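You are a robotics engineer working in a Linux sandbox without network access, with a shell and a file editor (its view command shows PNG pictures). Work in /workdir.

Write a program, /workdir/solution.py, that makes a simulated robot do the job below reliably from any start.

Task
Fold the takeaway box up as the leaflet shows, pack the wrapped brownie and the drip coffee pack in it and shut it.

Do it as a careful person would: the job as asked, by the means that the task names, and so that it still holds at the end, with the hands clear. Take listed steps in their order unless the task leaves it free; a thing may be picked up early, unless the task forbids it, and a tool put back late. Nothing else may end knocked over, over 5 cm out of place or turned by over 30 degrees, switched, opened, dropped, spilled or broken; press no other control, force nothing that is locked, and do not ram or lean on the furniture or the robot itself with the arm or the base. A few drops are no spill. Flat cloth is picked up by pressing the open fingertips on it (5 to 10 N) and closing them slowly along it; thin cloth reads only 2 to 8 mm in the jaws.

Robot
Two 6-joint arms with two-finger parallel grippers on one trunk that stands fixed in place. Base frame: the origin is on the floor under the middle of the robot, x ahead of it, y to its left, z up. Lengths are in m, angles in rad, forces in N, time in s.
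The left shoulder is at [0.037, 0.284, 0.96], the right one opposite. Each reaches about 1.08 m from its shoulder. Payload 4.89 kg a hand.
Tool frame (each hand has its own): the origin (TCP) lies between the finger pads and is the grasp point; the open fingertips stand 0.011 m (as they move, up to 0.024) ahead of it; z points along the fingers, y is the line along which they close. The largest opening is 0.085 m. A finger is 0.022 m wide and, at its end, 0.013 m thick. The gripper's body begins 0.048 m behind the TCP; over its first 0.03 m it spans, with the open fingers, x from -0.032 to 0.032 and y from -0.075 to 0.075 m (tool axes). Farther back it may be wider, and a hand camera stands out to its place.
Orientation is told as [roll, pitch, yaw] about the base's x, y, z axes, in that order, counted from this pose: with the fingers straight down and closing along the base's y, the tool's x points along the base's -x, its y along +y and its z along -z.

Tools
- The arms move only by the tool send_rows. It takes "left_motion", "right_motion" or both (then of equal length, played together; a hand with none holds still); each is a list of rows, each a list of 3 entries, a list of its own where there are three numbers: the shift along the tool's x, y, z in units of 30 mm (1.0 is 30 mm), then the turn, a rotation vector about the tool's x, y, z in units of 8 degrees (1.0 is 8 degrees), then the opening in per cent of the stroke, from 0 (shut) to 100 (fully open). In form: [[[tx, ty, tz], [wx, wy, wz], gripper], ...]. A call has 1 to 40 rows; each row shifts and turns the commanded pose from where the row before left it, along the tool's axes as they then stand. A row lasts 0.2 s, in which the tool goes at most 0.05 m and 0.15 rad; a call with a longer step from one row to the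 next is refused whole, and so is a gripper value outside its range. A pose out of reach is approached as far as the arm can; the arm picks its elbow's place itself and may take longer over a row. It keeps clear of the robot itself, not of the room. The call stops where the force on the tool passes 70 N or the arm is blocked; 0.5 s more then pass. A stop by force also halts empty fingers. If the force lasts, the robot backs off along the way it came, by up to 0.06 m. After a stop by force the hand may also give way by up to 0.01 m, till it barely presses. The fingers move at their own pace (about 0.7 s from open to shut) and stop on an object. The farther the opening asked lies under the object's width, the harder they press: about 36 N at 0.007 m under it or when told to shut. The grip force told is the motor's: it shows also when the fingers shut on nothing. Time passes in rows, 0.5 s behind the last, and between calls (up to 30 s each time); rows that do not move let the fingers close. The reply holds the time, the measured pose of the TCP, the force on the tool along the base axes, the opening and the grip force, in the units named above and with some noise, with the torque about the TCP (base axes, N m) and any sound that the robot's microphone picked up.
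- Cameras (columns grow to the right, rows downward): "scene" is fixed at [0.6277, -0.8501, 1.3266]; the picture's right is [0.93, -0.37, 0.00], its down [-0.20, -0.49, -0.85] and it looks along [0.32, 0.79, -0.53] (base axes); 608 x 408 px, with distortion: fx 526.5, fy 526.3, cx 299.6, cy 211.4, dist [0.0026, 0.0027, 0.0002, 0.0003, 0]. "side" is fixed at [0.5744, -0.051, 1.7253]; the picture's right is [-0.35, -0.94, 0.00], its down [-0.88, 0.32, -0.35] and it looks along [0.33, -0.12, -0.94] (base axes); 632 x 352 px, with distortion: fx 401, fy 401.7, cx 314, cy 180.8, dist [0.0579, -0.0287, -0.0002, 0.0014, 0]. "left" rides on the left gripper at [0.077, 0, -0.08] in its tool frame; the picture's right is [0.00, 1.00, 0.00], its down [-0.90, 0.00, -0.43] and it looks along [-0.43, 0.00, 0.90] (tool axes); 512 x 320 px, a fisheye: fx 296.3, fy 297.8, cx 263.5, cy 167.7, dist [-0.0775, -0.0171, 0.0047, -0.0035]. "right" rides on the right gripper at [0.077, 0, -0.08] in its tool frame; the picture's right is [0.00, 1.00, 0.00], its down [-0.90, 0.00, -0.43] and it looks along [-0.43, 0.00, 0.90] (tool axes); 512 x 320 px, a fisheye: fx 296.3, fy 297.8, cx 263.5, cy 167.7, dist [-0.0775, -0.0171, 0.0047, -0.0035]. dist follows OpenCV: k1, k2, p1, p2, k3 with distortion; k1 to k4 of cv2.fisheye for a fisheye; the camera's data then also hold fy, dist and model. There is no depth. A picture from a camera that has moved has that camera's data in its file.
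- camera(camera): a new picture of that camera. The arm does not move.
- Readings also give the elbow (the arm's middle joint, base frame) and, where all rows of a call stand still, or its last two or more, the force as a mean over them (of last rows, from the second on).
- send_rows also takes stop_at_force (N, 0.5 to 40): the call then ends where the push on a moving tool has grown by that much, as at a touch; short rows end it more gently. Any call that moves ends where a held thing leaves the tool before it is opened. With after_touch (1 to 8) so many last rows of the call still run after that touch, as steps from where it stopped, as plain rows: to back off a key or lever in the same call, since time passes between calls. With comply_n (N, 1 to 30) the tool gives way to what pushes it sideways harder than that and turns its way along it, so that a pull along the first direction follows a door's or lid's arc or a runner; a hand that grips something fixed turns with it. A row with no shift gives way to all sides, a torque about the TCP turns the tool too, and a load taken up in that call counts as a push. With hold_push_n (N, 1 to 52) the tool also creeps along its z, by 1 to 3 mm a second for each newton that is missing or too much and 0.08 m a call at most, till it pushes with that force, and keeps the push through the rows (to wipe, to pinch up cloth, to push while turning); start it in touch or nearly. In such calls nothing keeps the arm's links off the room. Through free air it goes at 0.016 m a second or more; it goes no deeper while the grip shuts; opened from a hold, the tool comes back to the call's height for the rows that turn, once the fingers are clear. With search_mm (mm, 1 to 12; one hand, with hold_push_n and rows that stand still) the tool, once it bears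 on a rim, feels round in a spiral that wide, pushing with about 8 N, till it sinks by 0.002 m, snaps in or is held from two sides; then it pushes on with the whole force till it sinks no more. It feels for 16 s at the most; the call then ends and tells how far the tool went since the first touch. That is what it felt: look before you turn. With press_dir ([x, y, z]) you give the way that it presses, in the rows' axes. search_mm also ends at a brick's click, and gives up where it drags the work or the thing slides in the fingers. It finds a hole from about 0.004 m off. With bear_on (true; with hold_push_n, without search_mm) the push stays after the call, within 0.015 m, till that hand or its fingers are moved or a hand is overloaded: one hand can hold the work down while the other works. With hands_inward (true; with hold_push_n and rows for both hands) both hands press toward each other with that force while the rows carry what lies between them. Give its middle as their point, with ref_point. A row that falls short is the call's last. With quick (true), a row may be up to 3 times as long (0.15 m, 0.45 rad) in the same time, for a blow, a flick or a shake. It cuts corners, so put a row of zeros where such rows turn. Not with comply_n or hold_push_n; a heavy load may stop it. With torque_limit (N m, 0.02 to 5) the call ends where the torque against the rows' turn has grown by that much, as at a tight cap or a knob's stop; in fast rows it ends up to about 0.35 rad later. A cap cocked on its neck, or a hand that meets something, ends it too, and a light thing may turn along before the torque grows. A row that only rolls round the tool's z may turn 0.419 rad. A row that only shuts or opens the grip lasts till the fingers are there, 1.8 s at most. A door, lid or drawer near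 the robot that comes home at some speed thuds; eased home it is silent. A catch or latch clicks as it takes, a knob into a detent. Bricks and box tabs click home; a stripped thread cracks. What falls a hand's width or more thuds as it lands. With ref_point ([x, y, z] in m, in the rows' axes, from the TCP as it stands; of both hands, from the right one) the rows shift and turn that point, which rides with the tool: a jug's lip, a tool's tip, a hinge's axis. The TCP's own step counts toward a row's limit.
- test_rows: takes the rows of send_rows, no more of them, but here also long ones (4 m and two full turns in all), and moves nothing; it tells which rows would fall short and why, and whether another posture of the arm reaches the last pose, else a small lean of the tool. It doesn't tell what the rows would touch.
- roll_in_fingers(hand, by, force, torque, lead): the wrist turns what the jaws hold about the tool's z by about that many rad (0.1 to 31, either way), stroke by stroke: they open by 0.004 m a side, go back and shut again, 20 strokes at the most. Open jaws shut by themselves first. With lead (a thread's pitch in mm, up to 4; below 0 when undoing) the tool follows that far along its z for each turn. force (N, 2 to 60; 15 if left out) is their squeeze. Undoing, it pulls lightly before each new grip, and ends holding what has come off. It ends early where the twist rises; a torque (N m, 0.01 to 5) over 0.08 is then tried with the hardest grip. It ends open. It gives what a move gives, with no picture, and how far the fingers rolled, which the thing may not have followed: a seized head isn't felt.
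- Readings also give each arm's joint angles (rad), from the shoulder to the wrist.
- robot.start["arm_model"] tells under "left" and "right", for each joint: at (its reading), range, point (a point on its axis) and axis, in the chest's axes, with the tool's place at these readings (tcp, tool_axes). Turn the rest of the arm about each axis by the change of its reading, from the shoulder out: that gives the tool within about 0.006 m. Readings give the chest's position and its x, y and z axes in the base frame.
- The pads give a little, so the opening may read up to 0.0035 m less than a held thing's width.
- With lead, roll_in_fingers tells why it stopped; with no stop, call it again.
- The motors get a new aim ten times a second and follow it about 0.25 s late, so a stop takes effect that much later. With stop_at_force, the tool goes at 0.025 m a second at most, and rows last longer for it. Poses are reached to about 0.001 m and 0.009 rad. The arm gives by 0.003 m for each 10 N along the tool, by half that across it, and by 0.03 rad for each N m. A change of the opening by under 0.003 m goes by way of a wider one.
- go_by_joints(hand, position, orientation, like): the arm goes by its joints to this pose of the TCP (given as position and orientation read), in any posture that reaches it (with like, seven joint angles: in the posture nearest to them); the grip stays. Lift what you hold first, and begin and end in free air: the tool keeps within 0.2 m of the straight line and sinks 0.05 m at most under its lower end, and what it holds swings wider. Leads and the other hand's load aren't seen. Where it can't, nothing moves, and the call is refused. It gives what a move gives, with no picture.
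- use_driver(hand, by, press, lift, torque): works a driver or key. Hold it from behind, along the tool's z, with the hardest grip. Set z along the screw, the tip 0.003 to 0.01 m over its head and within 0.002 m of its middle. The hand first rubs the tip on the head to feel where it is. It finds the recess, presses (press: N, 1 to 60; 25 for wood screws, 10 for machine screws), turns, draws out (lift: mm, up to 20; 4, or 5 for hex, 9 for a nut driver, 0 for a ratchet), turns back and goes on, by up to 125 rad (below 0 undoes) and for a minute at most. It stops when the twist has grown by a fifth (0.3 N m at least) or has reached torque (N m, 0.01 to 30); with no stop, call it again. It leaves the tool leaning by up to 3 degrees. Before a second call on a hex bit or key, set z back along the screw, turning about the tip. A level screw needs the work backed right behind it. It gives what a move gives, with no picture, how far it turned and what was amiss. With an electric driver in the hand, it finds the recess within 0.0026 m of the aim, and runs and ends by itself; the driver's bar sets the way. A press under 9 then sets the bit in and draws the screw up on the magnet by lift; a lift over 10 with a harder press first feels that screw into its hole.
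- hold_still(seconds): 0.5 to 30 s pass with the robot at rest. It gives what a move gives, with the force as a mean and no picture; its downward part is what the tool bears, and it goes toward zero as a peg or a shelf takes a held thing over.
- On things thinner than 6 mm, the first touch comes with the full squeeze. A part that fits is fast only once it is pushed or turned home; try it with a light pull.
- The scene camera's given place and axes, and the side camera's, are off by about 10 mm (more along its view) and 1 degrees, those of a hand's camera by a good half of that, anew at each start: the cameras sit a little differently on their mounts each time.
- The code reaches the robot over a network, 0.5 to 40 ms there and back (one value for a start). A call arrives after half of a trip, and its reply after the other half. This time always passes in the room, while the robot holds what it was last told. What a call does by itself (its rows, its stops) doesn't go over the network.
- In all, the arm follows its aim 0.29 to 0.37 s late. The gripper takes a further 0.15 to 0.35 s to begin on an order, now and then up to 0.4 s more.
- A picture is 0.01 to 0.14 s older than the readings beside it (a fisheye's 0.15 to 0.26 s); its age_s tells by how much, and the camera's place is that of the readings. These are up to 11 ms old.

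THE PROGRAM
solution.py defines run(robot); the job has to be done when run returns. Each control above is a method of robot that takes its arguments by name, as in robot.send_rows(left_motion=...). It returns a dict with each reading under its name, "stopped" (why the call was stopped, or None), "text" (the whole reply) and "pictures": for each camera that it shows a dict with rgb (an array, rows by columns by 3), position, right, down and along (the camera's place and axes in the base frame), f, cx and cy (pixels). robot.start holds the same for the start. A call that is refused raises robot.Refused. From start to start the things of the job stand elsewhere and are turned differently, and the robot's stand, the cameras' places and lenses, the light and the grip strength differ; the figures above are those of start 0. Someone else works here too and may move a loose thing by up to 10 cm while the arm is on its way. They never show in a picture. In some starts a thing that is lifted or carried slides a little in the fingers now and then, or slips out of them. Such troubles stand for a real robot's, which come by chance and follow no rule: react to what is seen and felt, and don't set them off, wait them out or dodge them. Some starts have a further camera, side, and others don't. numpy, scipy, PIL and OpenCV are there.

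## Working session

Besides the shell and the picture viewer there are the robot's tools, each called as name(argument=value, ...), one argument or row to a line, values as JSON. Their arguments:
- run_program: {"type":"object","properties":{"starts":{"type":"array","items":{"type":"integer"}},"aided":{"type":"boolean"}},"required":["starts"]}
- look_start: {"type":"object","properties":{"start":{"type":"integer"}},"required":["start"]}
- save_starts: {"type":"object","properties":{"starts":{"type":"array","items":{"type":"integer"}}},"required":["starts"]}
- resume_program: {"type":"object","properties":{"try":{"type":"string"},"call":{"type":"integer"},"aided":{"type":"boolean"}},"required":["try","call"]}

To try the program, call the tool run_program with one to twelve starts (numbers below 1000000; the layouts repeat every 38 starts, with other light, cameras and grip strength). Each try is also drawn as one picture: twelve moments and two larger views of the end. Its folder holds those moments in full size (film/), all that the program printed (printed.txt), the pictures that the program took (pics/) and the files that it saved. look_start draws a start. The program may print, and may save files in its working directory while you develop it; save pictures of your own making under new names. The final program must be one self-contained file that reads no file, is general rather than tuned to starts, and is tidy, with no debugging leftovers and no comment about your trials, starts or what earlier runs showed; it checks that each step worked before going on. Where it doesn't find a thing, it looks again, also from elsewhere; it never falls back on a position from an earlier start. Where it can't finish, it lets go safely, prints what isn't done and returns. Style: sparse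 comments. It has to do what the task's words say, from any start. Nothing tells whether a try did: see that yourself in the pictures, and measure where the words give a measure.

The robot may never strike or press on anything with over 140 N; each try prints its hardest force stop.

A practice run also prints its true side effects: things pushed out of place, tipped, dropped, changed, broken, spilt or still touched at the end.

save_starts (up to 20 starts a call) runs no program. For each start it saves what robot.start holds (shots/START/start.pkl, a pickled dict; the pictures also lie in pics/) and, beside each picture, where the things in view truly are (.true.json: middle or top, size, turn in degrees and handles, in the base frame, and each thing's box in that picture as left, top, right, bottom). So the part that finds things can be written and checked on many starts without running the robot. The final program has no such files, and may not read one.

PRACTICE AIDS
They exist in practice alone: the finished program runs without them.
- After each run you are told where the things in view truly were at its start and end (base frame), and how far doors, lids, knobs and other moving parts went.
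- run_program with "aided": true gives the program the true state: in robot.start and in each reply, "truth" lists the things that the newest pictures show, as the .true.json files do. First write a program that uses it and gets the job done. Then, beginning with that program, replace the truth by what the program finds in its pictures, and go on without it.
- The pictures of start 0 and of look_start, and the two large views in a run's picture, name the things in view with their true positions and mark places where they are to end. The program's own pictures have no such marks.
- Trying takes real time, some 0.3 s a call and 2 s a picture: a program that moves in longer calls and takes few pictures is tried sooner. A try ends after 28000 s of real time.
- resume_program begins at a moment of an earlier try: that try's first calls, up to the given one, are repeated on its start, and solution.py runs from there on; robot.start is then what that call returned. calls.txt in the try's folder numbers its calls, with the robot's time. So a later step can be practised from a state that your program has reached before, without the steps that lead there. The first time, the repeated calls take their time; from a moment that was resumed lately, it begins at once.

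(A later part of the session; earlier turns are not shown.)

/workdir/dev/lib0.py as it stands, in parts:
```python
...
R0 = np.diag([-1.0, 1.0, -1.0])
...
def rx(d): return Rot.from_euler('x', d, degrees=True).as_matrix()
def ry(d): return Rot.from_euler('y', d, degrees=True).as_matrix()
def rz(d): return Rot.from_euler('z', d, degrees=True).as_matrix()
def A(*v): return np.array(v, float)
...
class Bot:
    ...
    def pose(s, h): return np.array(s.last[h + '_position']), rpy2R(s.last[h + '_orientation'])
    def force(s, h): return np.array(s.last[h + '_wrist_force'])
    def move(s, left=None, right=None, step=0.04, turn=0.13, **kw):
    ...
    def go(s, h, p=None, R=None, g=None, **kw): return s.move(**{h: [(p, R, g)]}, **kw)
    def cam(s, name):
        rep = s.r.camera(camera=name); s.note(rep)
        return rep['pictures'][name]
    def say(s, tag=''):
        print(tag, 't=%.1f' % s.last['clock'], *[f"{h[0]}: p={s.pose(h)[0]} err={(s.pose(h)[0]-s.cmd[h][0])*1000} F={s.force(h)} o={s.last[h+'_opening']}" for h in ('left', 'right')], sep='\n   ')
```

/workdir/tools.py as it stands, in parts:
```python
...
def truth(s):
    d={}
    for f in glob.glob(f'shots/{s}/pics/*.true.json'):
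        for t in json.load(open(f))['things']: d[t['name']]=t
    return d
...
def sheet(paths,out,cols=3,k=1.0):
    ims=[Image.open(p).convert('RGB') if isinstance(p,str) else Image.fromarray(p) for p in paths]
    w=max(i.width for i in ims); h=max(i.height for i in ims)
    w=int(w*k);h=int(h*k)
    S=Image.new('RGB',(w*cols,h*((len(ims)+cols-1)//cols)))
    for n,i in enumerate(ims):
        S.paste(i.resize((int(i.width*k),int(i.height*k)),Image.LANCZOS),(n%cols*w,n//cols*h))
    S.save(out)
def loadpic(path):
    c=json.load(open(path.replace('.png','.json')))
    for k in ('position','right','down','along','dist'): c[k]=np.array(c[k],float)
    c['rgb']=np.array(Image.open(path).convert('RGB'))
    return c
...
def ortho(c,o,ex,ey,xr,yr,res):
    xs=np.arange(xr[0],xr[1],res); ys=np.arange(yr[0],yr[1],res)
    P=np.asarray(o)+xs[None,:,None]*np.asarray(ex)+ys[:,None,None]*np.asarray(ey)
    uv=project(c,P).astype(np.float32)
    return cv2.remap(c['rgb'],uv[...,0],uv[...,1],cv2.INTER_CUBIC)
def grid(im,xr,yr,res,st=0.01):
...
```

View /workdir/v/a.png

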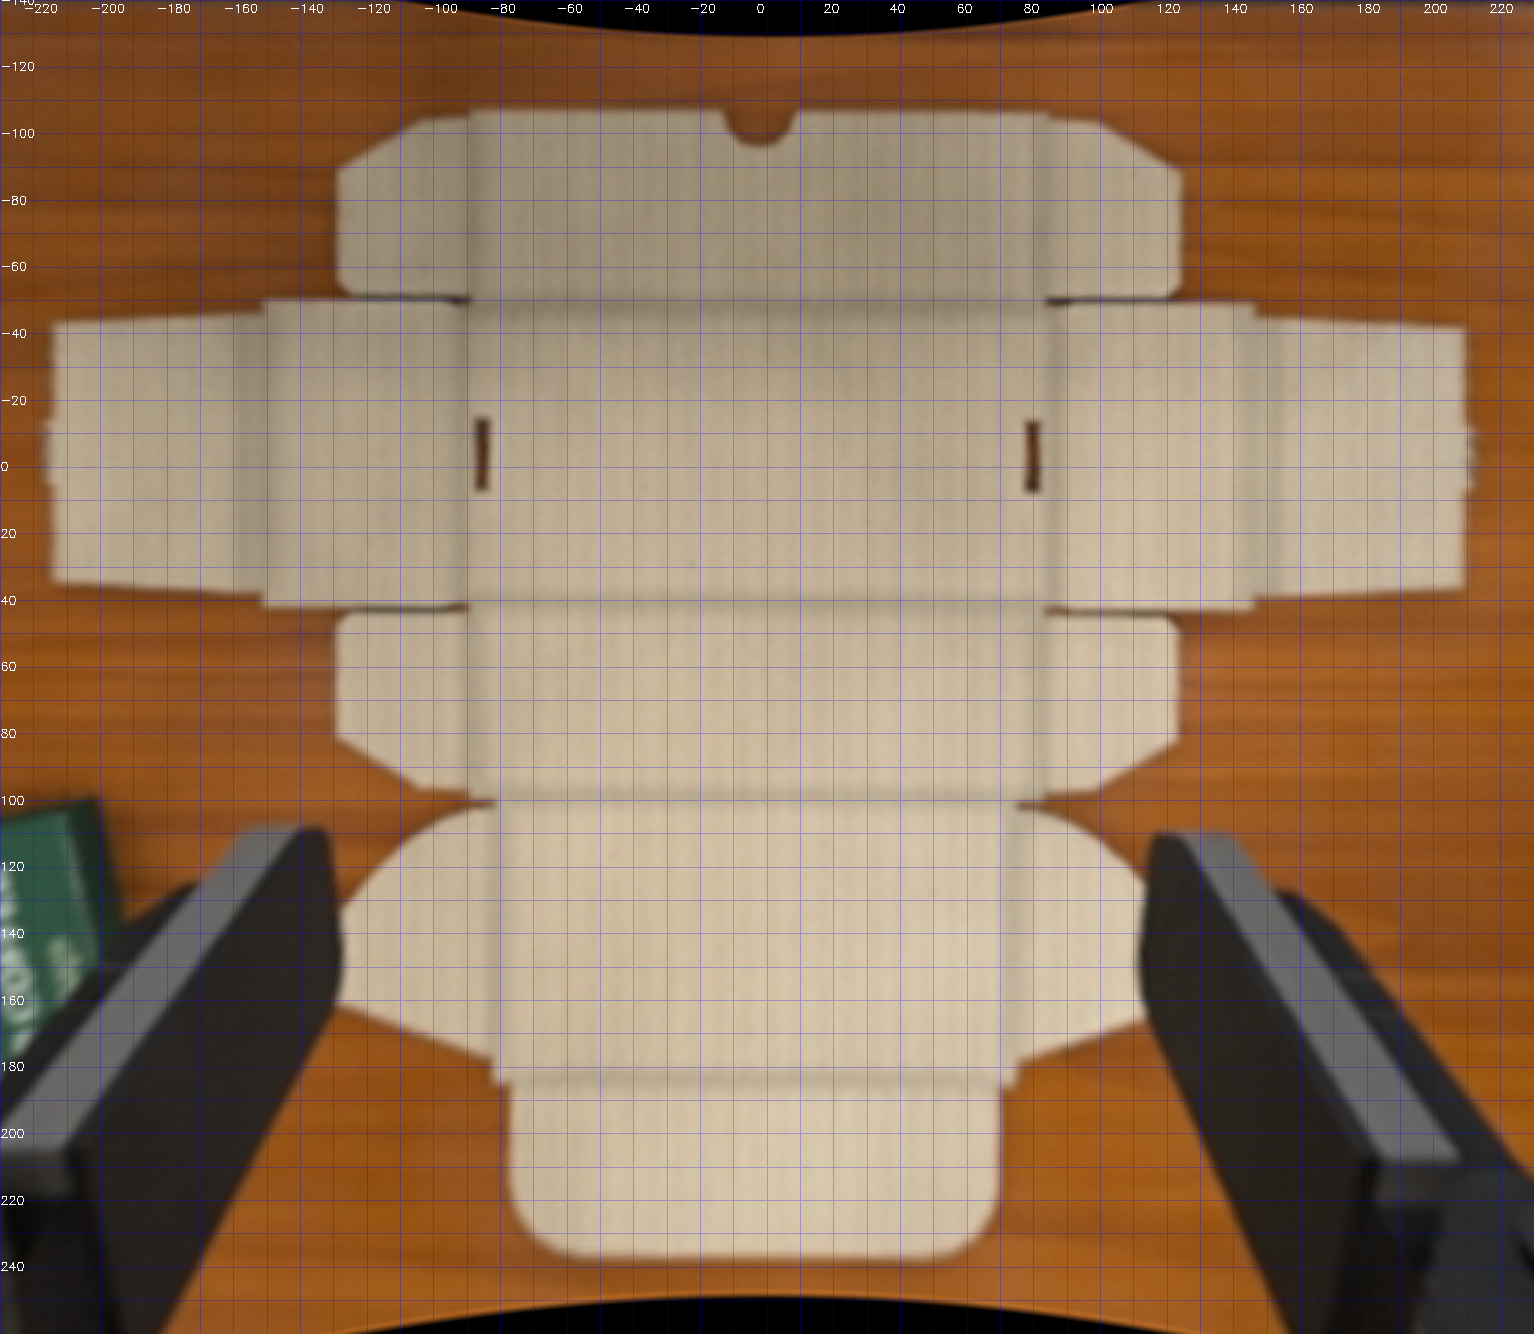

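```bash
cd /workdir; cat > dev/e3.py <<'EOF'
def other(rep): return [l for l in rep['text'].split('\n') if not l.startswith(('left_', 'right_', 'chest', 'clock', 'left joints', 'right joints'))]
def run(robot):
    b = Bot(robot)
    def fix(*hs):
        goal = {h: b.cmd[h] for h in hs}
        for h in hs: b.cmd[h] = b.pose(h)
        b.move(**{h: [goal[h], goal[h]] for h in hs})
    b.move(left=[(A(0.6,0.10,0.95),R0,0)], right=[(A(0.6,-0.08,1.02), rx(65)@rz(90)@R0,100)])
    b.say(); fix('left','right'); b.say()
    def pic():
        robot.hold_still(seconds=0.5); b.cam('right'); print('POSE', b.last['left_position'], b.last['left_orientation'], b.last['left_opening'])
    pic()
    b.go('left', None, rz(-90)@R0, 0); fix('left'); pic()
    b.move(left=[(None,None,50)]*4); pic()
    b.move(left=[(None,None,100)]*4); pic()
    b.move(left=[(A(0.6,0.02,0.92),None,0)]); fix('left'); pic()
    b.move(left=[(A(0.7,0.2,0.9),R0,0)], right=[(A(0.75,-0.08,0.9), R0,0)])
    fix('left','right')
    b.go('right', A(0.75,-0.08,0.785)); b.say('above')
    r = b.go('right', A(0.75,-0.08,0.765), step=0.002, stop_at_force=4); b.say('touch'); print(other(r))
    for i in range(3):
        b.move(right=[(b.cmd['right'][0]-A(0,0,0.002),None)]); b.say('press')
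    b.move(right=[(None,None)]*3); b.say('zero rows')
    b.move(left=[(A(0.7,0.2,0.85),None)]); b.say('left moved')
    r = b.move(right=[(None,None)]*5, hold_push_n=15, bear_on=True); b.say('bear'); print(other(r))
    b.move(left=[(A(0.7,0.2,0.9),None)]); b.say('left moved')
EOF
cat dev/lib0.py dev/e3.py > solution.py
```

```text
(no output)
```

run_program(
  starts=[2],
  aided=true,
)

```text
start 2: the program ran to its end; ended at 37 s after 29 calls; force stops 0; side effects: takeaway box is still touched; picture: runs/005_start2/film.png
truly, at the start (base frame, m): takeaway box middle [0.75, -0.04, 0.749], turned -90.0 degrees; wrapped brownie middle [0.855, 0.251, 0.756], turned 109.0 degrees; takeaway box inside top [0.754, -0.04, 0.751], turned -90.0 degrees; drip coffee pack middle [0.904, -0.25, 0.756], turned -167.0 degrees; takeaway box left inner wall middle [0.75, 0.141, 0.749], turned to -0.0 degrees (shut 90.0, open 0.0); takeaway box left wall top middle [0.75, 0.11, 0.749], turned to -0.0 degrees (shut 90.0, open 0.0); takeaway box left front ear middle [0.679, 0.064, 0.749], turned to -0.0 degrees (shut 90.0, open 0.0); takeaway box right inner wall middle [0.75, -0.221, 0.749], turned to -0.0 degrees (shut 90.0, open 0.0); takeaway box left outer wall middle [0.75, 0.078, 0.749], turned to 0.0 degrees (shut 90.0, open 0.0); takeaway box right front ear middle [0.679, -0.144, 0.749], turned to -0.0 degrees (shut 90.0, open 0.0); takeaway box right wall top middle [0.75, -0.19, 0.749], turned to -0.0 degrees (shut 90.0, open 0.0); takeaway box right outer wall middle [0.75, -0.158, 0.749], turned to 0.0 degrees (shut 90.0, open 0.0); takeaway box left back ear middle [0.821, 0.064, 0.749], turned to 0.0 degrees (shut 90.0, open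 0.0); takeaway box right back ear middle [0.821, -0.144, 0.749], turned to 0.0 degrees (shut 90.0, open 0.0); takeaway box front wall middle [0.677, -0.04, 0.749], turned to 0.0 degrees (shut 90.0, open 0.0); takeaway box left lid wing middle [0.894, 0.058, 0.749], turned to 0.0 degrees (shut 90.0, open 0.0)
truly, at the end (base frame, m): takeaway box middle [0.75, -0.04, 0.749], turned -90.0 degrees; wrapped brownie middle [0.855, 0.251, 0.756], turned 109.0 degrees; takeaway box inside top [0.754, -0.04, 0.751], turned -90.0 degrees; drip coffee pack middle [0.904, -0.25, 0.756], turned -167.0 degrees; takeaway box right outer wall middle [0.75, -0.158, 0.749], turned to 0.0 degrees (shut 90.0, open 0.0); takeaway box back wall middle [0.823, -0.04, 0.749], turned to 0.0 degrees (shut 90.0, open 0.0); takeaway box front wall middle [0.677, -0.04, 0.749], turned to 0.0 degrees (shut 90.0, open 0.0); box board middle [0.835, -0.04, 0.744], turned -90.0 degrees; takeaway box right back ear middle [0.822, -0.144, 0.749], turned to 0.0 degrees (shut 90.0, open 0.0); takeaway box right front ear middle [0.679, -0.144, 0.749], turned to 0.0 degrees (shut 90.0, open 0.0); takeaway box right wall top middle [0.75, -0.19, 0.749], turned to -0.0 degrees (shut 90.0, open 0.0); takeaway box right inner wall middle [0.75, -0.221, 0.749], turned to -0.0 degrees (shut 90.0, open 0.0); takeaway box lid middle [0.895, -0.04, 0.749], turned to -0.0 degrees (shut 90.0, open 0.0); takeaway box right lid wing middle [0.894, -0.138, 0.749], turned to 0.0 degrees (shut 90.0, open 0.0); takeaway box left outer wall middle [0.75, 0.077, 0.749], turned to 0.0 degrees (shut 90.0, open 0.0); takeaway box left back ear middle [0.821, 0.064, 0.749], turned to 0.0 degrees (shut 90.0, open 0.0)
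truly, parts that move: takeaway box left inner wall turns from 90 (shut) to 0 (open) degrees: -0 at the start, -0 to -0 on the way, -0 at the end; takeaway box left wall top turns from 90 (shut) to 0 (open) degrees: -0 at the start, -0 to -0 on the way, -0 at the end; takeaway box left front ear turns from 90 (shut) to 0 (open) degrees: -0 at the start, -0 to -0 on the way, -0 at the end; takeaway box right inner wall turns from 90 (shut) to 0 (open) degrees: -0 at the start, -0 to -0 on the way, -0 at the end; takeaway box left outer wall turns from 90 (shut) to 0 (open) degrees: 0 at the start, 0 to 0 on the way, 0 at the end; takeaway box right front ear turns from 90 (shut) to 0 (open) degrees: -0 at the start, -0 to -0 on the way, 0 at the end; takeaway box right wall top turns from 90 (shut) to 0 (open) degrees: -0 at the start, -0 to -0 on the way, -0 at the end; takeaway box right outer wall turns from 90 (shut) to 0 (open) degrees: 0 at the start, 0 to 0 on the way, 0 at the end
.1 -1.1 -0.6] F=[-0.3  1.1  0.6] o=0.0002
   r: p=[ 0.5996 -0.0798  1.0215] err=[-0.4  0.2  1.5] F=[ 0.4 -0.5  0.9] o=0.085

   t=4.7
   l: p=[0.6008 0.1005 0.9491] err=[ 0.8  0.5 -0.9] F=[ 0.8 -0.4 -0.6] o=0.0002
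   r: p=[ 0.5997 -0.0801  1.0195] err=[-0.3 -0.1 -0.5] F=[-1.  -0.6 -0.9] o=0.085
POSE [0.6008, 0.1005, 0.9491] [0.0, 0.001, 0.0] 0.0002
POSE [0.5996, 0.0997, 0.951] [-0.002, 0.002, -1.571] 0.0002
POSE [0.5997, 0.0996, 0.9509] [0.005, 0.0, -1.571] 0.0426
POSE [0.5997, 0.0996, 0.9509] [0.005, 0.0, -1.571] 0.0849
POSE [0.6015, 0.0208, 0.9207] [0.0, 0.002, -1.569] 0.0001
above
   t=27.1
   l: p=[0.6996 0.2004 0.8996] err=[-0.4  0.4 -0.4] F=[-0.4  0.5  0.9] o=0.0001
   r: p=[ 0.749  -0.0775  0.7877] err=[-1.   2.5  2.7] F=[-0.7  0.   0.1] o=0.0
STOPPED stopped in row 8 (right hand): the force on the tool changed by as much as was asked; the commanded pose now lies on the row's line, as far along as the tool got
touch
   t=29.2
   l: p=[0.6997 0.2003 0.8995] err=[-0.3  0.3 -0.5] F=[ 0.4 -0.2 -0.6] o=0.0001
   r: p=[ 0.751  -0.0792  0.7747] err=[0. 0. 0.] F=[-0.1 -0.5  1.1] o=0.0
["stopped in row 8 (right hand): the force on the tool changed by as much as was asked; the commanded pose now lies on the row's line, as far along as the tool got"]
press
   t=30.0
   l: p=[0.6996 0.2003 0.8995] err=[-0.4  0.3 -0.5] F=[-1.6  1.  -0.2] o=0.0001
   r: p=[ 0.751  -0.0794  0.7747] err=[ 0.  -0.2  2. ] F=[-0.5  1.4  3.7] o=0.0
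press
   t=30.8
   l: p=[0.6995 0.2003 0.8996] err=[-0.5  0.3 -0.4] F=[-0.1  0.5  0.4] o=0.0001
   r: p=[ 0.751  -0.0794  0.7746] err=[ 0.  -0.2  3.9] F=[-2.4 -0.4  8.2] o=0.0
press
   t=31.6
   l: p=[0.6995 0.2003 0.8997] err=[-0.5  0.3 -0.3] F=[ 0.2 -1.1 -0.4] o=0.0001
   r: p=[ 0.7509 -0.0795  0.7745] err=[-0.1 -0.3  5.8] F=[-3.5  2.1  9.6] o=0.0
zero rows
   t=32.9
   l: p=[0.6995 0.2003 0.8997] err=[-0.5  0.3 -0.3] F=[0.8 1.1 0.1] o=0.0001
   r: p=[ 0.751  -0.0795  0.7745] err=[ 0.  -0.3  5.8] F=[-1.9  1.5  9.7] o=0.0
left moved
   t=33.9
   l: p=[0.699  0.2004 0.8513] err=[-1.   0.4  1.3] F=[ 0.3 -0.1 -0.4] o=0.0001
   r: p=[ 0.751  -0.0795  0.7745] err=[ 0.  -0.3  5.8] F=[-3.1  1.8 11.2] o=0.0
bear
   t=35.5
   l: p=[0.6989 0.2004 0.8515] err=[-1.1  0.4  1.5] F=[0.  1.1 0.1] o=0.0001
   r: p=[ 0.751  -0.0795  0.7744] err=[0. 0. 0.] F=[-5.   0.5 16.1] o=0.0
[]
left moved
   t=36.5
   l: p=[0.6996 0.2004 0.9017] err=[-0.4  0.4  1.7] F=[ 0.3 -0.6  0.1] o=0.0001
   r: p=[ 0.7511 -0.0795  0.7744] err=[0.1 0.  0. ] F=[-4.1  0.  14.3] o=0.0
```

```bash
cd /workdir; python3 -c "
from tools import *
import glob
p=sorted(glob.glob('runs/005_start2/pics/*.png'))[4:]
ims=[]
xr,yr=(-0.12,0.12),(-0.23,0.04)
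for f,o in zip(p,[[0.6008, 0.1005, 0.9491],[0.5996, 0.0997, 0.951],[0.5997, 0.0996, 0.9509],[0.5997, 0.0996, 0.9509],[0.6015, 0.0208, 0.9207]]):
    c=loadpic(f)
    im=ortho(c,o,[1,0,0],[0,0,-1],xr,yr,0.0004)
    im=(255*(im/255.)**0.55).astype(np.uint8)
    ims.append(grid(im,xr,yr,0.0004))
sheet(ims,'v/a.png',3,1.0)
"
```

```text
(no output)
```

View /workdir/v/a.png

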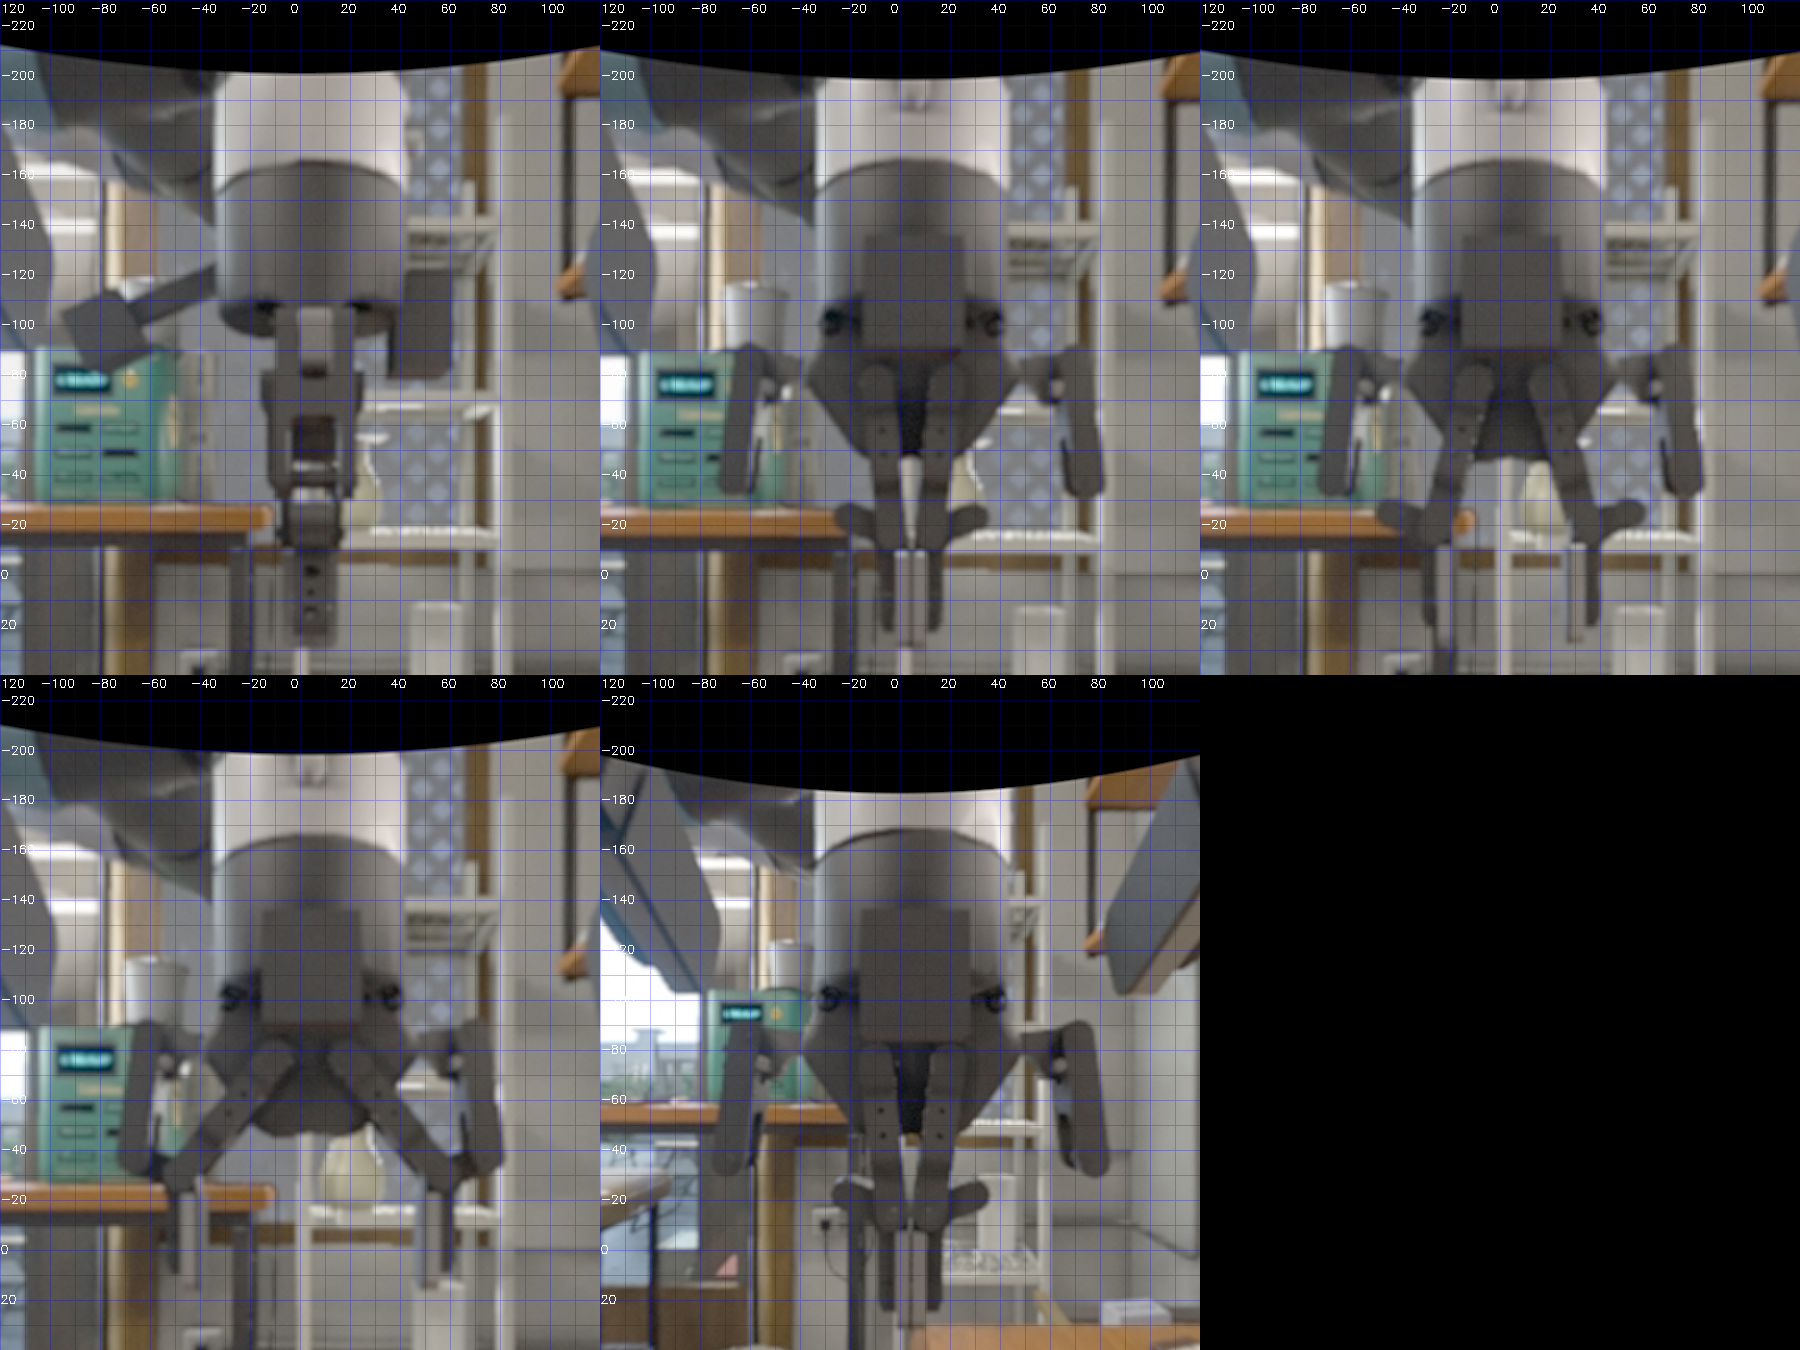

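```bash
cd /workdir; cat >> dev/lib0.py <<'EOF'
    def ang(s, *names):
        return ' '.join(f"{n}={s.truth[n]['now']:.0f}" for n in (names or [k for k in s.truth if 'now' in s.truth[k] and abs(s.truth[k]['now']) >= 1]) if n in s.truth)
    def brief(s, tag, h='left'):
        t = s.truth.get('takeaway box', {})
        print(tag, f"err={np.round((s.pose(h)[0]-s.cmd[h][0])*1000,1)} F={s.force(h)} |", s.ang(), '|', t.get('centre'), t.get('yaw'), t.get('tilt'))
def other(rep): return [l for l in rep['text'].split('\n') if not l.startswith(('left_', 'right_', 'chest', 'clock', 'left joints', 'right joints'))]
TIP = 0.0237
EOF
cat > dev/e4.py <<'EOF'
def run(robot):
    b = Bot(robot)
    O = A(0.75,-0.04,0.748)
    Rr = rx(30)@R0
    def tcp(R, p, off): return O + p - R @ off
    hold = tcp(Rr, A(0.02,-0.05,0.003), A(0,-0.00635,TIP))
    def L(u, z, R=R0): return (tcp(R, A(u,0.05,z), A(-0.011,0,TIP)), R, 0)
    b.move(left=[L(-0.108,0.03)], right=[(hold+A(0,0,0.02),Rr,0)])
    b.move(left=[L(-0.108,0.01)]*2, right=[(hold+A(0,0,0.005),Rr,0)]); b.say()
    b.move(right=[(hold-A(0,0,0.005),Rr,0)]*2, step=0.004); b.say()
    b.move(left=[L(-0.108,0.0005)]*2); b.brief('down')
    for u in (-0.104,-0.103,-0.102,-0.101,-0.100,-0.099):
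        b.move(left=[L(u,0.0005)]*2); b.brief(f'in {u}')
    r0 = 0.055
    for a in (5,10,20,30,45,60,75,90):
        t = np.radians(a); r = r0 if a<=30 else 0.05
        b.move(left=[L(-0.044-r*np.cos(t)-0.0015*np.sin(t),0.0005+r*np.sin(t))]*3, step=0.005); b.brief(f'arc {a}')
    b.cam('side'); b.brief('pic')
    b.move(left=[L(-0.1,0.045)]*2, step=0.01); b.brief('back')
    b.cam('side'); b.brief('pic')
    robot.hold_still(seconds=10); b.cam('side'); b.brief('pic 10 s')
    b.say()
EOF
cat dev/lib0.py dev/e4.py > solution.py
```

```text
(no output)
```

run_program(
  starts=[2],
  aided=true,
)

```text
start 2: the program ran to its end; ended at 36 s after 23 calls; force stops 0; side effects: takeaway box is still touched; picture: runs/006_start2/film.png
truly, at the start (base frame, m): takeaway box middle [0.75, -0.04, 0.749], turned -90.0 degrees; wrapped brownie middle [0.855, 0.251, 0.756], turned 109.0 degrees; takeaway box inside top [0.754, -0.04, 0.751], turned -90.0 degrees; drip coffee pack middle [0.904, -0.25, 0.756], turned -167.0 degrees; takeaway box left inner wall middle [0.75, 0.141, 0.749], turned to -0.0 degrees (shut 90.0, open 0.0); takeaway box left wall top middle [0.75, 0.11, 0.749], turned to -0.0 degrees (shut 90.0, open 0.0); takeaway box left front ear middle [0.679, 0.064, 0.749], turned to -0.0 degrees (shut 90.0, open 0.0); takeaway box right inner wall middle [0.75, -0.221, 0.749], turned to -0.0 degrees (shut 90.0, open 0.0); takeaway box left outer wall middle [0.75, 0.078, 0.749], turned to 0.0 degrees (shut 90.0, open 0.0); takeaway box right front ear middle [0.679, -0.144, 0.749], turned to -0.0 degrees (shut 90.0, open 0.0); takeaway box right wall top middle [0.75, -0.19, 0.749], turned to -0.0 degrees (shut 90.0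, open 0.0); takeaway box right outer wall middle [0.75, -0.158, 0.749], turned to 0.0 degrees (shut 90.0, open 0.0); takeaway box left back ear middle [0.821, 0.064, 0.749], turned to 0.0 degrees (shut 90.0, open 0.0); takeaway box right back ear middle [0.821, -0.144, 0.749], turned to 0.0 degrees (shut 90.0, open 0.0); takeaway box front wall middle [0.677, -0.04, 0.749], turned to 0.0 degrees (shut 90.0, open 0.0); takeaway box left lid wing middle [0.894, 0.058, 0.749], turned to 0.0 degrees (shut 90.0, open 0.0)
truly, at the end (base frame, m): takeaway box middle [0.752, -0.04, 0.749], turned -91.0 degrees; wrapped brownie middle [0.855, 0.251, 0.756], turned 109.0 degrees; takeaway box inside top [0.756, -0.04, 0.751], turned -91.0 degrees; drip coffee pack middle [0.904, -0.25, 0.756], turned -167.0 degrees; takeaway box right outer wall middle [0.751, -0.158, 0.749], turned to 0.0 degrees (shut 90.0, open 0.0); takeaway box right back ear middle [0.822, -0.145, 0.749], turned to 0.0 degrees (shut 90.0, open 0.0); takeaway box back wall middle [0.825, -0.041, 0.749], turned to 0.0 degrees (shut 90.0, open 0.0); box board middle [0.835, -0.04, 0.744], turned -90.0 degrees; takeaway box front wall middle [0.68, -0.039, 0.75], turned to 1.1 degrees (shut 90.0, open 0.0); takeaway box left front ear middle [0.682, 0.065, 0.75], turned to -0.0 degrees (shut 90.0, open 0.0); takeaway box right wall top middle [0.75, -0.19, 0.749], turned to -0.0 degrees (shut 90.0, open 0.0); takeaway box right front ear middle [0.68, -0.143, 0.75], turned to 0.0 degrees (shut 90.0, open 0.0); takeaway box right inner wall middle [0.75, -0.221, 0.75], turned to -0.0 degrees (shut 90.0, open 0.0); takeaway box right lid wing middle [0.895, -0.14, 0.749], turned to 0.0 degrees (shut 90.0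, open 0.0); takeaway box lid middle [0.897, -0.042, 0.749], turned to -0.0 degrees (shut 90.0, open 0.0); takeaway box left outer wall middle [0.754, 0.077, 0.749], turned to 0.0 degrees (shut 90.0, open 0.0)
truly, parts that move: takeaway box left inner wall turns from 90 (shut) to 0 (open) degrees: -0 at the start, -0 to -0 on the way, -0 at the end; takeaway box left wall top turns from 90 (shut) to 0 (open) degrees: -0 at the start, -0 to -0 on the way, 0 at the end; takeaway box left front ear turns from 90 (shut) to 0 (open) degrees: -0 at the start, -0 to -0 on the way, -0 at the end; takeaway box right inner wall turns from 90 (shut) to 0 (open) degrees: -0 at the start, -0 to -0 on the way, -0 at the end; takeaway box left outer wall turns from 90 (shut) to 0 (open) degrees: 0 at the start, 0 to 0 on the way, 0 at the end; takeaway box right front ear turns from 90 (shut) to 0 (open) degrees: -0 at the start, -0 to -0 on the way, 0 at the end; takeaway box right wall top turns from 90 (shut) to 0 (open) degrees: -0 at the start, -0 to -0 on the way, -0 at the end; takeaway box right outer wall turns from 90 (shut) to 0 (open) degrees: 0 at the start, 0 to 0 on the way, 0 at the end

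   t=3.7
   l: p=[0.6329 0.0106 0.7821] err=[1.9 0.6 0.4] F=[-0.2  0.2 -0.3] o=0.0002
   r: p=[ 0.7682 -0.0947  0.7798] err=[-1.8     1.6507  0.1002] F=[-0.6 -0.9  0.5] o=0.0

   t=5.1
   l: p=[0.6327 0.0106 0.7823] err=[1.7 0.6 0.6] F=[-1.1  0.3  1.2] o=0.0002
   r: p=[ 0.7697 -0.0958  0.7744] err=[-0.3     0.5507  4.7002] F=[-3.6 -0.5 10. ] o=0.0
down err=[1.8 0.7 0.5] F=[0.2 0.1 0.1] |  | [0.75, -0.04, 0.749] -90.0 0
in -0.104 err=[1.5 0.1 0.2] F=[ 0.1 -0.2  0.6] |  | [0.75, -0.04, 0.749] -90.0 0
in -0.103 err=[ 1.2 -0.   0.3] F=[0.2 0.2 0.1] |  | [0.75, -0.04, 0.749] -90.0 0
in -0.102 err=[ 0.2 -0.   0.3] F=[-0.7 -0.6 -0.1] |  | [0.75, -0.04, 0.749] -90.0 0
in -0.101 err=[ 0.7 -0.   0.2] F=[-2.1  0.4 -0.1] |  | [0.751, -0.04, 0.749] -90.0 0
in -0.1 err=[-0.2  0.1  0.2] F=[-2.3  0.9  0. ] |  | [0.751, -0.04, 0.749] -90.0 0
in -0.099 err=[-0.4  0.2  0.5] F=[-2.5  1.   0.5] |  | [0.752, -0.04, 0.749] -91.0 0
arc 5 err=[ 0.   0.2 -0.3] F=[-1.4 -0.4 -0.4] | front wall=3 | [0.752, -0.04, 0.749] -91.0 0
arc 10 err=[-0.2 -0.   0. ] F=[-0.2  0.9 -0.2] | front wall=1 | [0.752, -0.04, 0.749] -91.0 0
arc 20 err=[-0.9  0.8 -0.1] F=[ 0.7 -0.3  0.8] | front wall=1 | [0.752, -0.04, 0.749] -91.0 0
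arc 30 err=[0.6 1.  0.2] F=[ 0.3  0.  -0.2] | front wall=1 | [0.752, -0.04, 0.749] -91.0 0
arc 45 err=[0.3 0.6 0.2] F=[ 0.5 -0.4 -0.4] | front wall=1 | [0.752, -0.04, 0.749] -91.0 0
arc 60 err=[ 1.2 -0.   1.1] F=[-0.5  0.1 -0.4] | front wall=1 | [0.752, -0.04, 0.749] -91.0 0
arc 75 err=[ 1.3 -0.7  0.6] F=[-0.5  0.5 -0.3] | front wall=1 | [0.752, -0.04, 0.749] -91.0 0
arc 90 err=[ 0.7 -1.2  0.4] F=[ 0.2 -0.7  0.2] | front wall=1 | [0.752, -0.04, 0.749] -91.0 0
pic err=[ 0.7 -1.2  0.4] F=[ 0.2 -0.7  0.2] | front wall=1 | [0.752, -0.04, 0.749] -91.0 0
back err=[0.3 1.2 0.6] F=[ 0.1 -0.1  0.6] | front wall=1 | [0.752, -0.04, 0.749] -91.0 0
pic err=[0.3 1.2 0.6] F=[ 0.1 -0.1  0.6] | front wall=1 | [0.752, -0.04, 0.749] -91.0 0
pic 10 s err=[0.3 1.2 0.6] F=[ 0.1 -0.1  0.6] | front wall=1 | [0.752, -0.04, 0.749] -91.0 0

   t=25.9
   l: p=[0.6393 0.0112 0.8173] err=[0.3 1.2 0.6] F=[ 0.1 -0.1  0.6] o=0.0002
   r: p=[ 0.7708 -0.0961  0.7747] err=[0.8    0.2507 5.0002] F=[ 0.  -1.1  9.2] o=0.0
```

```bash
cd /workdir; cat runs/$(ls runs | tail -1)/printed.txt
```

```text
   t=3.7
   l: p=[0.6329 0.0106 0.7821] err=[1.9 0.6 0.4] F=[-0.2  0.2 -0.3] o=0.0002
   r: p=[ 0.7682 -0.0947  0.7798] err=[-1.8     1.6507  0.1002] F=[-0.6 -0.9  0.5] o=0.0

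   t=5.1
   l: p=[0.6327 0.0106 0.7823] err=[1.7 0.6 0.6] F=[-1.1  0.3  1.2] o=0.0002
   r: p=[ 0.7697 -0.0958  0.7744] err=[-0.3     0.5507  4.7002] F=[-3.6 -0.5 10. ] o=0.0
down err=[1.8 0.7 0.5] F=[0.2 0.1 0.1] |  | [0.75, -0.04, 0.749] -90.0 0
in -0.104 err=[1.5 0.1 0.2] F=[ 0.1 -0.2  0.6] |  | [0.75, -0.04, 0.749] -90.0 0
in -0.103 err=[ 1.2 -0.   0.3] F=[0.2 0.2 0.1] |  | [0.75, -0.04, 0.749] -90.0 0
in -0.102 err=[ 0.2 -0.   0.3] F=[-0.7 -0.6 -0.1] |  | [0.75, -0.04, 0.749] -90.0 0
in -0.101 err=[ 0.7 -0.   0.2] F=[-2.1  0.4 -0.1] |  | [0.751, -0.04, 0.749] -90.0 0
in -0.1 err=[-0.2  0.1  0.2] F=[-2.3  0.9  0. ] |  | [0.751, -0.04, 0.749] -90.0 0
in -0.099 err=[-0.4  0.2  0.5] F=[-2.5  1.   0.5] |  | [0.752, -0.04, 0.749] -91.0 0
arc 5 err=[ 0.   0.2 -0.3] F=[-1.4 -0.4 -0.4] | front wall=3 | [0.752, -0.04, 0.749] -91.0 0
arc 10 err=[-0.2 -0.   0. ] F=[-0.2  0.9 -0.2] | front wall=1 | [0.752, -0.04, 0.749] -91.0 0
arc 20 err=[-0.9  0.8 -0.1] F=[ 0.7 -0.3  0.8] | front wall=1 | [0.752, -0.04, 0.749] -91.0 0
arc 30 err=[0.6 1.  0.2] F=[ 0.3  0.  -0.2] | front wall=1 | [0.752, -0.04, 0.749] -91.0 0
arc 45 err=[0.3 0.6 0.2] F=[ 0.5 -0.4 -0.4] | front wall=1 | [0.752, -0.04, 0.749] -91.0 0
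arc 60 err=[ 1.2 -0.   1.1] F=[-0.5  0.1 -0.4] | front wall=1 | [0.752, -0.04, 0.749] -91.0 0
arc 75 err=[ 1.3 -0.7  0.6] F=[-0.5  0.5 -0.3] | front wall=1 | [0.752, -0.04, 0.749] -91.0 0
arc 90 err=[ 0.7 -1.2  0.4] F=[ 0.2 -0.7  0.2] | front wall=1 | [0.752, -0.04, 0.749] -91.0 0
pic err=[ 0.7 -1.2  0.4] F=[ 0.2 -0.7  0.2] | front wall=1 | [0.752, -0.04, 0.749] -91.0 0
back err=[0.3 1.2 0.6] F=[ 0.1 -0.1  0.6] | front wall=1 | [0.752, -0.04, 0.749] -91.0 0
pic err=[0.3 1.2 0.6] F=[ 0.1 -0.1  0.6] | front wall=1 | [0.752, -0.04, 0.749] -91.0 0
pic 10 s err=[0.3 1.2 0.6] F=[ 0.1 -0.1  0.6] | front wall=1 | [0.752, -0.04, 0.749] -91.0 0

   t=25.9
   l: p=[0.6393 0.0112 0.8173] err=[0.3 1.2 0.6] F=[ 0.1 -0.1  0.6] o=0.0002
   r: p=[ 0.7708 -0.0961  0.7747] err=[0.8    0.2507 5.0002] F=[ 0.  -1.1  9.2] o=0.0
```

```bash
cd /workdir; cat > dev/e5.py <<'EOF'
def run(robot):
    b = Bot(robot)
    O = A(0.75,-0.04,0.748)
    Rr = rx(30)@R0
    def tcp(R, p, off): return O + p - R @ off
    hold = tcp(Rr, A(0.035,0.02,0.003), A(0,-0.00635,TIP))
    def L(u, z, R=R0, v=0.025): return (tcp(R, A(u,v,z), A(-0.011,0,TIP)), R, 0)
    b.move(left=[L(-0.108,0.03)], right=[(hold+A(0,0,0.02),Rr,0)])
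    b.move(left=[L(-0.108,0.01)]*2, right=[(hold+A(0,0,0.005),Rr,0)])
    b.move(right=[(hold-A(0,0,0.009),Rr,0)]*2, step=0.004); print(b.force('right'))
    b.move(left=[L(-0.108,0.0005)]*2); b.brief('down')
    for u in (-0.101,-0.099,-0.098):
        b.move(left=[L(u,0.0005)]*2); b.brief(f'in {u}')
    def P(a, r, R=R0):
        t = np.radians(a)
        return L(-0.044-r*np.cos(t)-0.0015*np.sin(t),0.0005+r*np.sin(t), R)
    for a in (5,10,20,30,45,60):
        b.move(left=[P(a,0.054)]*3, step=0.005); b.brief(f'arc {a}')
    b.move(left=[P(60,0.045)]*3, step=0.005); b.brief(f'slide')
    for a in (50,40,30):
        b.move(left=[P(a,0.045)]*3, step=0.005); b.brief(f'back {a}')
    b.move(left=[P(45,0.045),P(60,0.045),P(90,0.045,ry(-15)@R0)], step=0.005); b.brief(f'arc 90')
    b.move(left=[P(90,0.045,ry(-15)@R0)]*5); b.brief(f'arc 90')
    for a in (80,70,60,50,40):
        b.move(left=[P(a,0.045)]*3, step=0.005); b.brief(f'back {a}')
    robot.hold_still(seconds=10); b.cam('side'); b.brief('pic 10 s')
    b.move(left=[P(60,0.045),P(90,0.045,ry(-15)@R0)], step=0.005); b.brief(f'arc 90')
    b.move(left=[P(105,0.045,ry(-20)@R0),P(120,0.045,ry(-35)@R0)], step=0.005); b.brief(f'arc 120')
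    b.move(left=[P(120,0.045,ry(-35)@R0)]*5); b.brief(f'arc 120')
    for a in (105,90,75,60):
        b.move(left=[P(a,0.045,ry(-20)@R0)]*3, step=0.005); b.brief(f'back {a}')
    b.move(left=[P(90,0.045,ry(-15)@R0),P(120,0.045,ry(-35)@R0),P(135,0.045,ry(-45)@R0),P(150,0.045,ry(-55)@R0)], step=0.005); b.brief(f'arc 150')
    b.move(left=[(None,None)]*5); b.brief(f'arc 150')
    for a in (135,120,105,90,75):
        b.move(left=[P(a,0.045,ry(-45)@R0)]*3, step=0.005); b.brief(f'back {a}')
    robot.hold_still(seconds=30); b.cam('side'); b.brief('pic 30 s')
EOF
cat dev/lib0.py dev/e5.py > solution.py
```

```text
(no output)
```

run_program(
  starts=[2],
  aided=true,
)

```text
start 2: the program ran to its end; ended at 103 s after 42 calls; force stops 0; side effects: takeaway box is still touched; takeaway box back is still touched; picture: runs/007_start2/film.png
truly, at the start (base frame, m): takeaway box middle [0.75, -0.04, 0.749], turned -90.0 degrees; wrapped brownie middle [0.855, 0.251, 0.756], turned 109.0 degrees; takeaway box inside top [0.754, -0.04, 0.751], turned -90.0 degrees; drip coffee pack middle [0.904, -0.25, 0.756], turned -167.0 degrees; takeaway box left inner wall middle [0.75, 0.141, 0.749], turned to -0.0 degrees (shut 90.0, open 0.0); takeaway box left wall top middle [0.75, 0.11, 0.749], turned to -0.0 degrees (shut 90.0, open 0.0); takeaway box left front ear middle [0.679, 0.064, 0.749], turned to -0.0 degrees (shut 90.0, open 0.0); takeaway box right inner wall middle [0.75, -0.221, 0.749], turned to -0.0 degrees (shut 90.0, open 0.0); takeaway box left outer wall middle [0.75, 0.078, 0.749], turned to 0.0 degrees (shut 90.0, open 0.0); takeaway box right front ear middle [0.679, -0.144, 0.749], turned to -0.0 degrees (shut 90.0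, open 0.0); takeaway box right wall top middle [0.75, -0.19, 0.749], turned to -0.0 degrees (shut 90.0, open 0.0); takeaway box right outer wall middle [0.75, -0.158, 0.749], turned to 0.0 degrees (shut 90.0, open 0.0); takeaway box left back ear middle [0.821, 0.064, 0.749], turned to 0.0 degrees (shut 90.0, open 0.0); takeaway box right back ear middle [0.821, -0.144, 0.749], turned to 0.0 degrees (shut 90.0, open 0.0); takeaway box front wall middle [0.677, -0.04, 0.749], turned to 0.0 degrees (shut 90.0, open 0.0); takeaway box left lid wing middle [0.894, 0.058, 0.749], turned to 0.0 degrees (shut 90.0, open 0.0)
truly, at the end (base frame, m): takeaway box middle [0.753, -0.04, 0.749], turned -90.0 degrees; wrapped brownie middle [0.855, 0.251, 0.756], turned 109.0 degrees; takeaway box inside top [0.757, -0.04, 0.751], turned -90.0 degrees; drip coffee pack middle [0.904, -0.25, 0.756], turned -167.0 degrees; takeaway box back wall middle [0.826, -0.04, 0.75], turned to 0.2 degrees (shut 90.0, open 0.0); takeaway box front wall middle [0.68, -0.04, 0.755], turned to 10.4 degrees (shut 90.0, open 0.0); box board middle [0.835, -0.04, 0.744], turned -90.0 degrees; takeaway box left front ear middle [0.682, 0.064, 0.754], turned to 0.0 degrees (shut 90.0, open 0.0); takeaway box left back ear middle [0.824, 0.064, 0.75], turned to 0.1 degrees (shut 90.0, open 0.0); takeaway box left outer wall middle [0.753, 0.077, 0.75], turned to 0.4 degrees (shut 90.0, open 0.0); takeaway box lid middle [0.897, -0.04, 0.75], turned to -0.0 degrees (shut 90.0, open 0.0); takeaway box right back ear middle [0.824, -0.144, 0.75], turned to 0.0 degrees (shut 90.0, open 0.0); takeaway box right outer wall middle [0.753, -0.158, 0.75], turned to 0.4 degrees (shut 90.0, open 0.0); takeaway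 box right front ear middle [0.682, -0.144, 0.754], turned to -0.0 degrees (shut 90.0, open 0.0); takeaway box left lid wing middle [0.896, 0.058, 0.75], turned to -0.0 degrees (shut 90.0, open 0.0); takeaway box left wall top middle [0.753, 0.11, 0.75], turned to -0.0 degrees (shut 90.0, open 0.0)
truly, parts that move: takeaway box left inner wall turns from 90 (shut) to 0 (open) degrees: -0 at the start, -0 to -0 on the way, -0 at the end; takeaway box left wall top turns from 90 (shut) to 0 (open) degrees: -0 at the start, -0 to -0 on the way, -0 at the end; takeaway box left front ear turns from 90 (shut) to 0 (open) degrees: -0 at the start, -0 to -0 on the way, 0 at the end; takeaway box right inner wall turns from 90 (shut) to 0 (open) degrees: -0 at the start, -0 to -0 on the way, -0 at the end; takeaway box left outer wall turns from 90 (shut) to 0 (open) degrees: 0 at the start, 0 to 0.5 on the way, 0.4 at the end; takeaway box right front ear turns from 90 (shut) to 0 (open) degrees: -0 at the start, -0 to -0 on the way, -0 at the end; takeaway box right wall top turns from 90 (shut) to 0 (open) degrees: -0 at the start, -0 to -0 on the way, -0 at the end; takeaway box right outer wall turns from 90 (shut) to 0 (open) degrees: 0 at the start, 0 to 0.4 on the way, 0.4 at the end
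3, -0.04, 0.749] -90.0 0
back 50 err=[0.8 0.8 1. ] F=[ 0.5 -0.3  0.6] | front wall=10 | [0.753, -0.04, 0.749] -90.0 0
back 40 err=[0.3 0.2 1.4] F=[-0.4  0.  -0.3] | front wall=10 | [0.753, -0.04, 0.749] -90.0 0
back 30 err=[ 0.6 -1.3  1.1] F=[ 0.4 -0.3 -0.1] | front wall=10 | [0.753, -0.04, 0.749] -90.0 0
arc 90 err=[ 1.1 -0.2 -0.1] F=[ 0.2 -0.8 -0.5] | front wall=10 | [0.753, -0.04, 0.749] -90.0 0
arc 90 err=[ 1.  -0.3 -0.2] F=[-0.6  0.5 -0.5] | front wall=10 | [0.753, -0.04, 0.749] -90.0 0
back 80 err=[0.6 0.1 1.5] F=[-0.3 -0.9  0.2] | front wall=10 | [0.753, -0.04, 0.749] -90.0 0
back 70 err=[ 0.1 -1.1  0.7] F=[-0.1 -0.1  0.3] | front wall=10 | [0.753, -0.04, 0.749] -90.0 0
back 60 err=[ 0.7 -1.3  0. ] F=[-0.1 -0.1  0.4] | front wall=10 | [0.753, -0.04, 0.749] -90.0 0
back 50 err=[ 0.6 -1.  -0.3] F=[-0.3 -0.8  0.1] | front wall=10 | [0.753, -0.04, 0.749] -90.0 0
back 40 err=[0.6 0.  1.5] F=[-0.1 -0.7  0.3] | front wall=10 | [0.753, -0.04, 0.749] -90.0 0
pic 10 s err=[0.6 0.  1.5] F=[-0.1 -0.7  0.3] | front wall=10 | [0.753, -0.04, 0.749] -90.0 0
arc 90 err=[ 0.7 -0.6  1.7] F=[-0.1 -0.2 -1. ] | front wall=10 | [0.753, -0.04, 0.749] -90.0 0
arc 120 err=[ 1.5 -1.9 -0.5] F=[ 0.5 -0.1  0.1] | front wall=10 | [0.753, -0.04, 0.749] -90.0 0
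arc 120 err=[ 1.5 -1.9 -0.4] F=[0.7 1.1 0.1] | front wall=10 | [0.753, -0.04, 0.749] -90.0 0
back 105 err=[ 0.8 -0.5  0.9] F=[ 0.5 -0.1 -0.4] | front wall=10 | [0.753, -0.04, 0.749] -90.0 0
back 90 err=[ 0.8 -0.2  0.3] F=[0.1 0.3 1.3] | front wall=10 | [0.753, -0.04, 0.749] -90.0 0
back 75 err=[-0.1 -0.8 -1.6] F=[ 0.5  0.6 -0.5] | front wall=10 | [0.753, -0.04, 0.749] -90.0 0
back 60 err=[ 0.   0.1 -0.5] F=[-0.9 -0.2 -1.3] | front wall=10 | [0.753, -0.04, 0.749] -90.0 0
arc 150 err=[ 0.6  0.4 -0.1] F=[ 0.8 -0.5 -0.1] | front wall=10 | [0.753, -0.04, 0.749] -90.0 0
arc 150 err=[ 0.7  0.5 -0.2] F=[-0.2  0.5  0.8] | front wall=10 | [0.753, -0.04, 0.749] -90.0 0
back 135 err=[ 0.6 -0.5 -0.8] F=[-0.3  0.7  0.8] | front wall=10 | [0.753, -0.04, 0.749] -90.0 0
back 120 err=[ 0.3 -1.7 -1.5] F=[-0.3  0.3  0.6] | front wall=10 | [0.753, -0.04, 0.749] -90.0 0
back 105 err=[-0.7 -0.3 -0.1] F=[0.3 0.5 0.1] | front wall=10 | [0.753, -0.04, 0.749] -90.0 0
back 90 err=[-0.4 -1.7 -1.2] F=[-0.5  0.1 -0.3] | front wall=10 | [0.753, -0.04, 0.749] -90.0 0
back 75 err=[ 0.7  0.  -0.1] F=[ 0.2 -0.7  0.2] | front wall=10 | [0.753, -0.04, 0.749] -90.0 0
pic 30 s err=[ 0.7  0.  -0.1] F=[ 0.2 -0.7  0.2] | front wall=10 | [0.753, -0.04, 0.749] -90.0 0
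```

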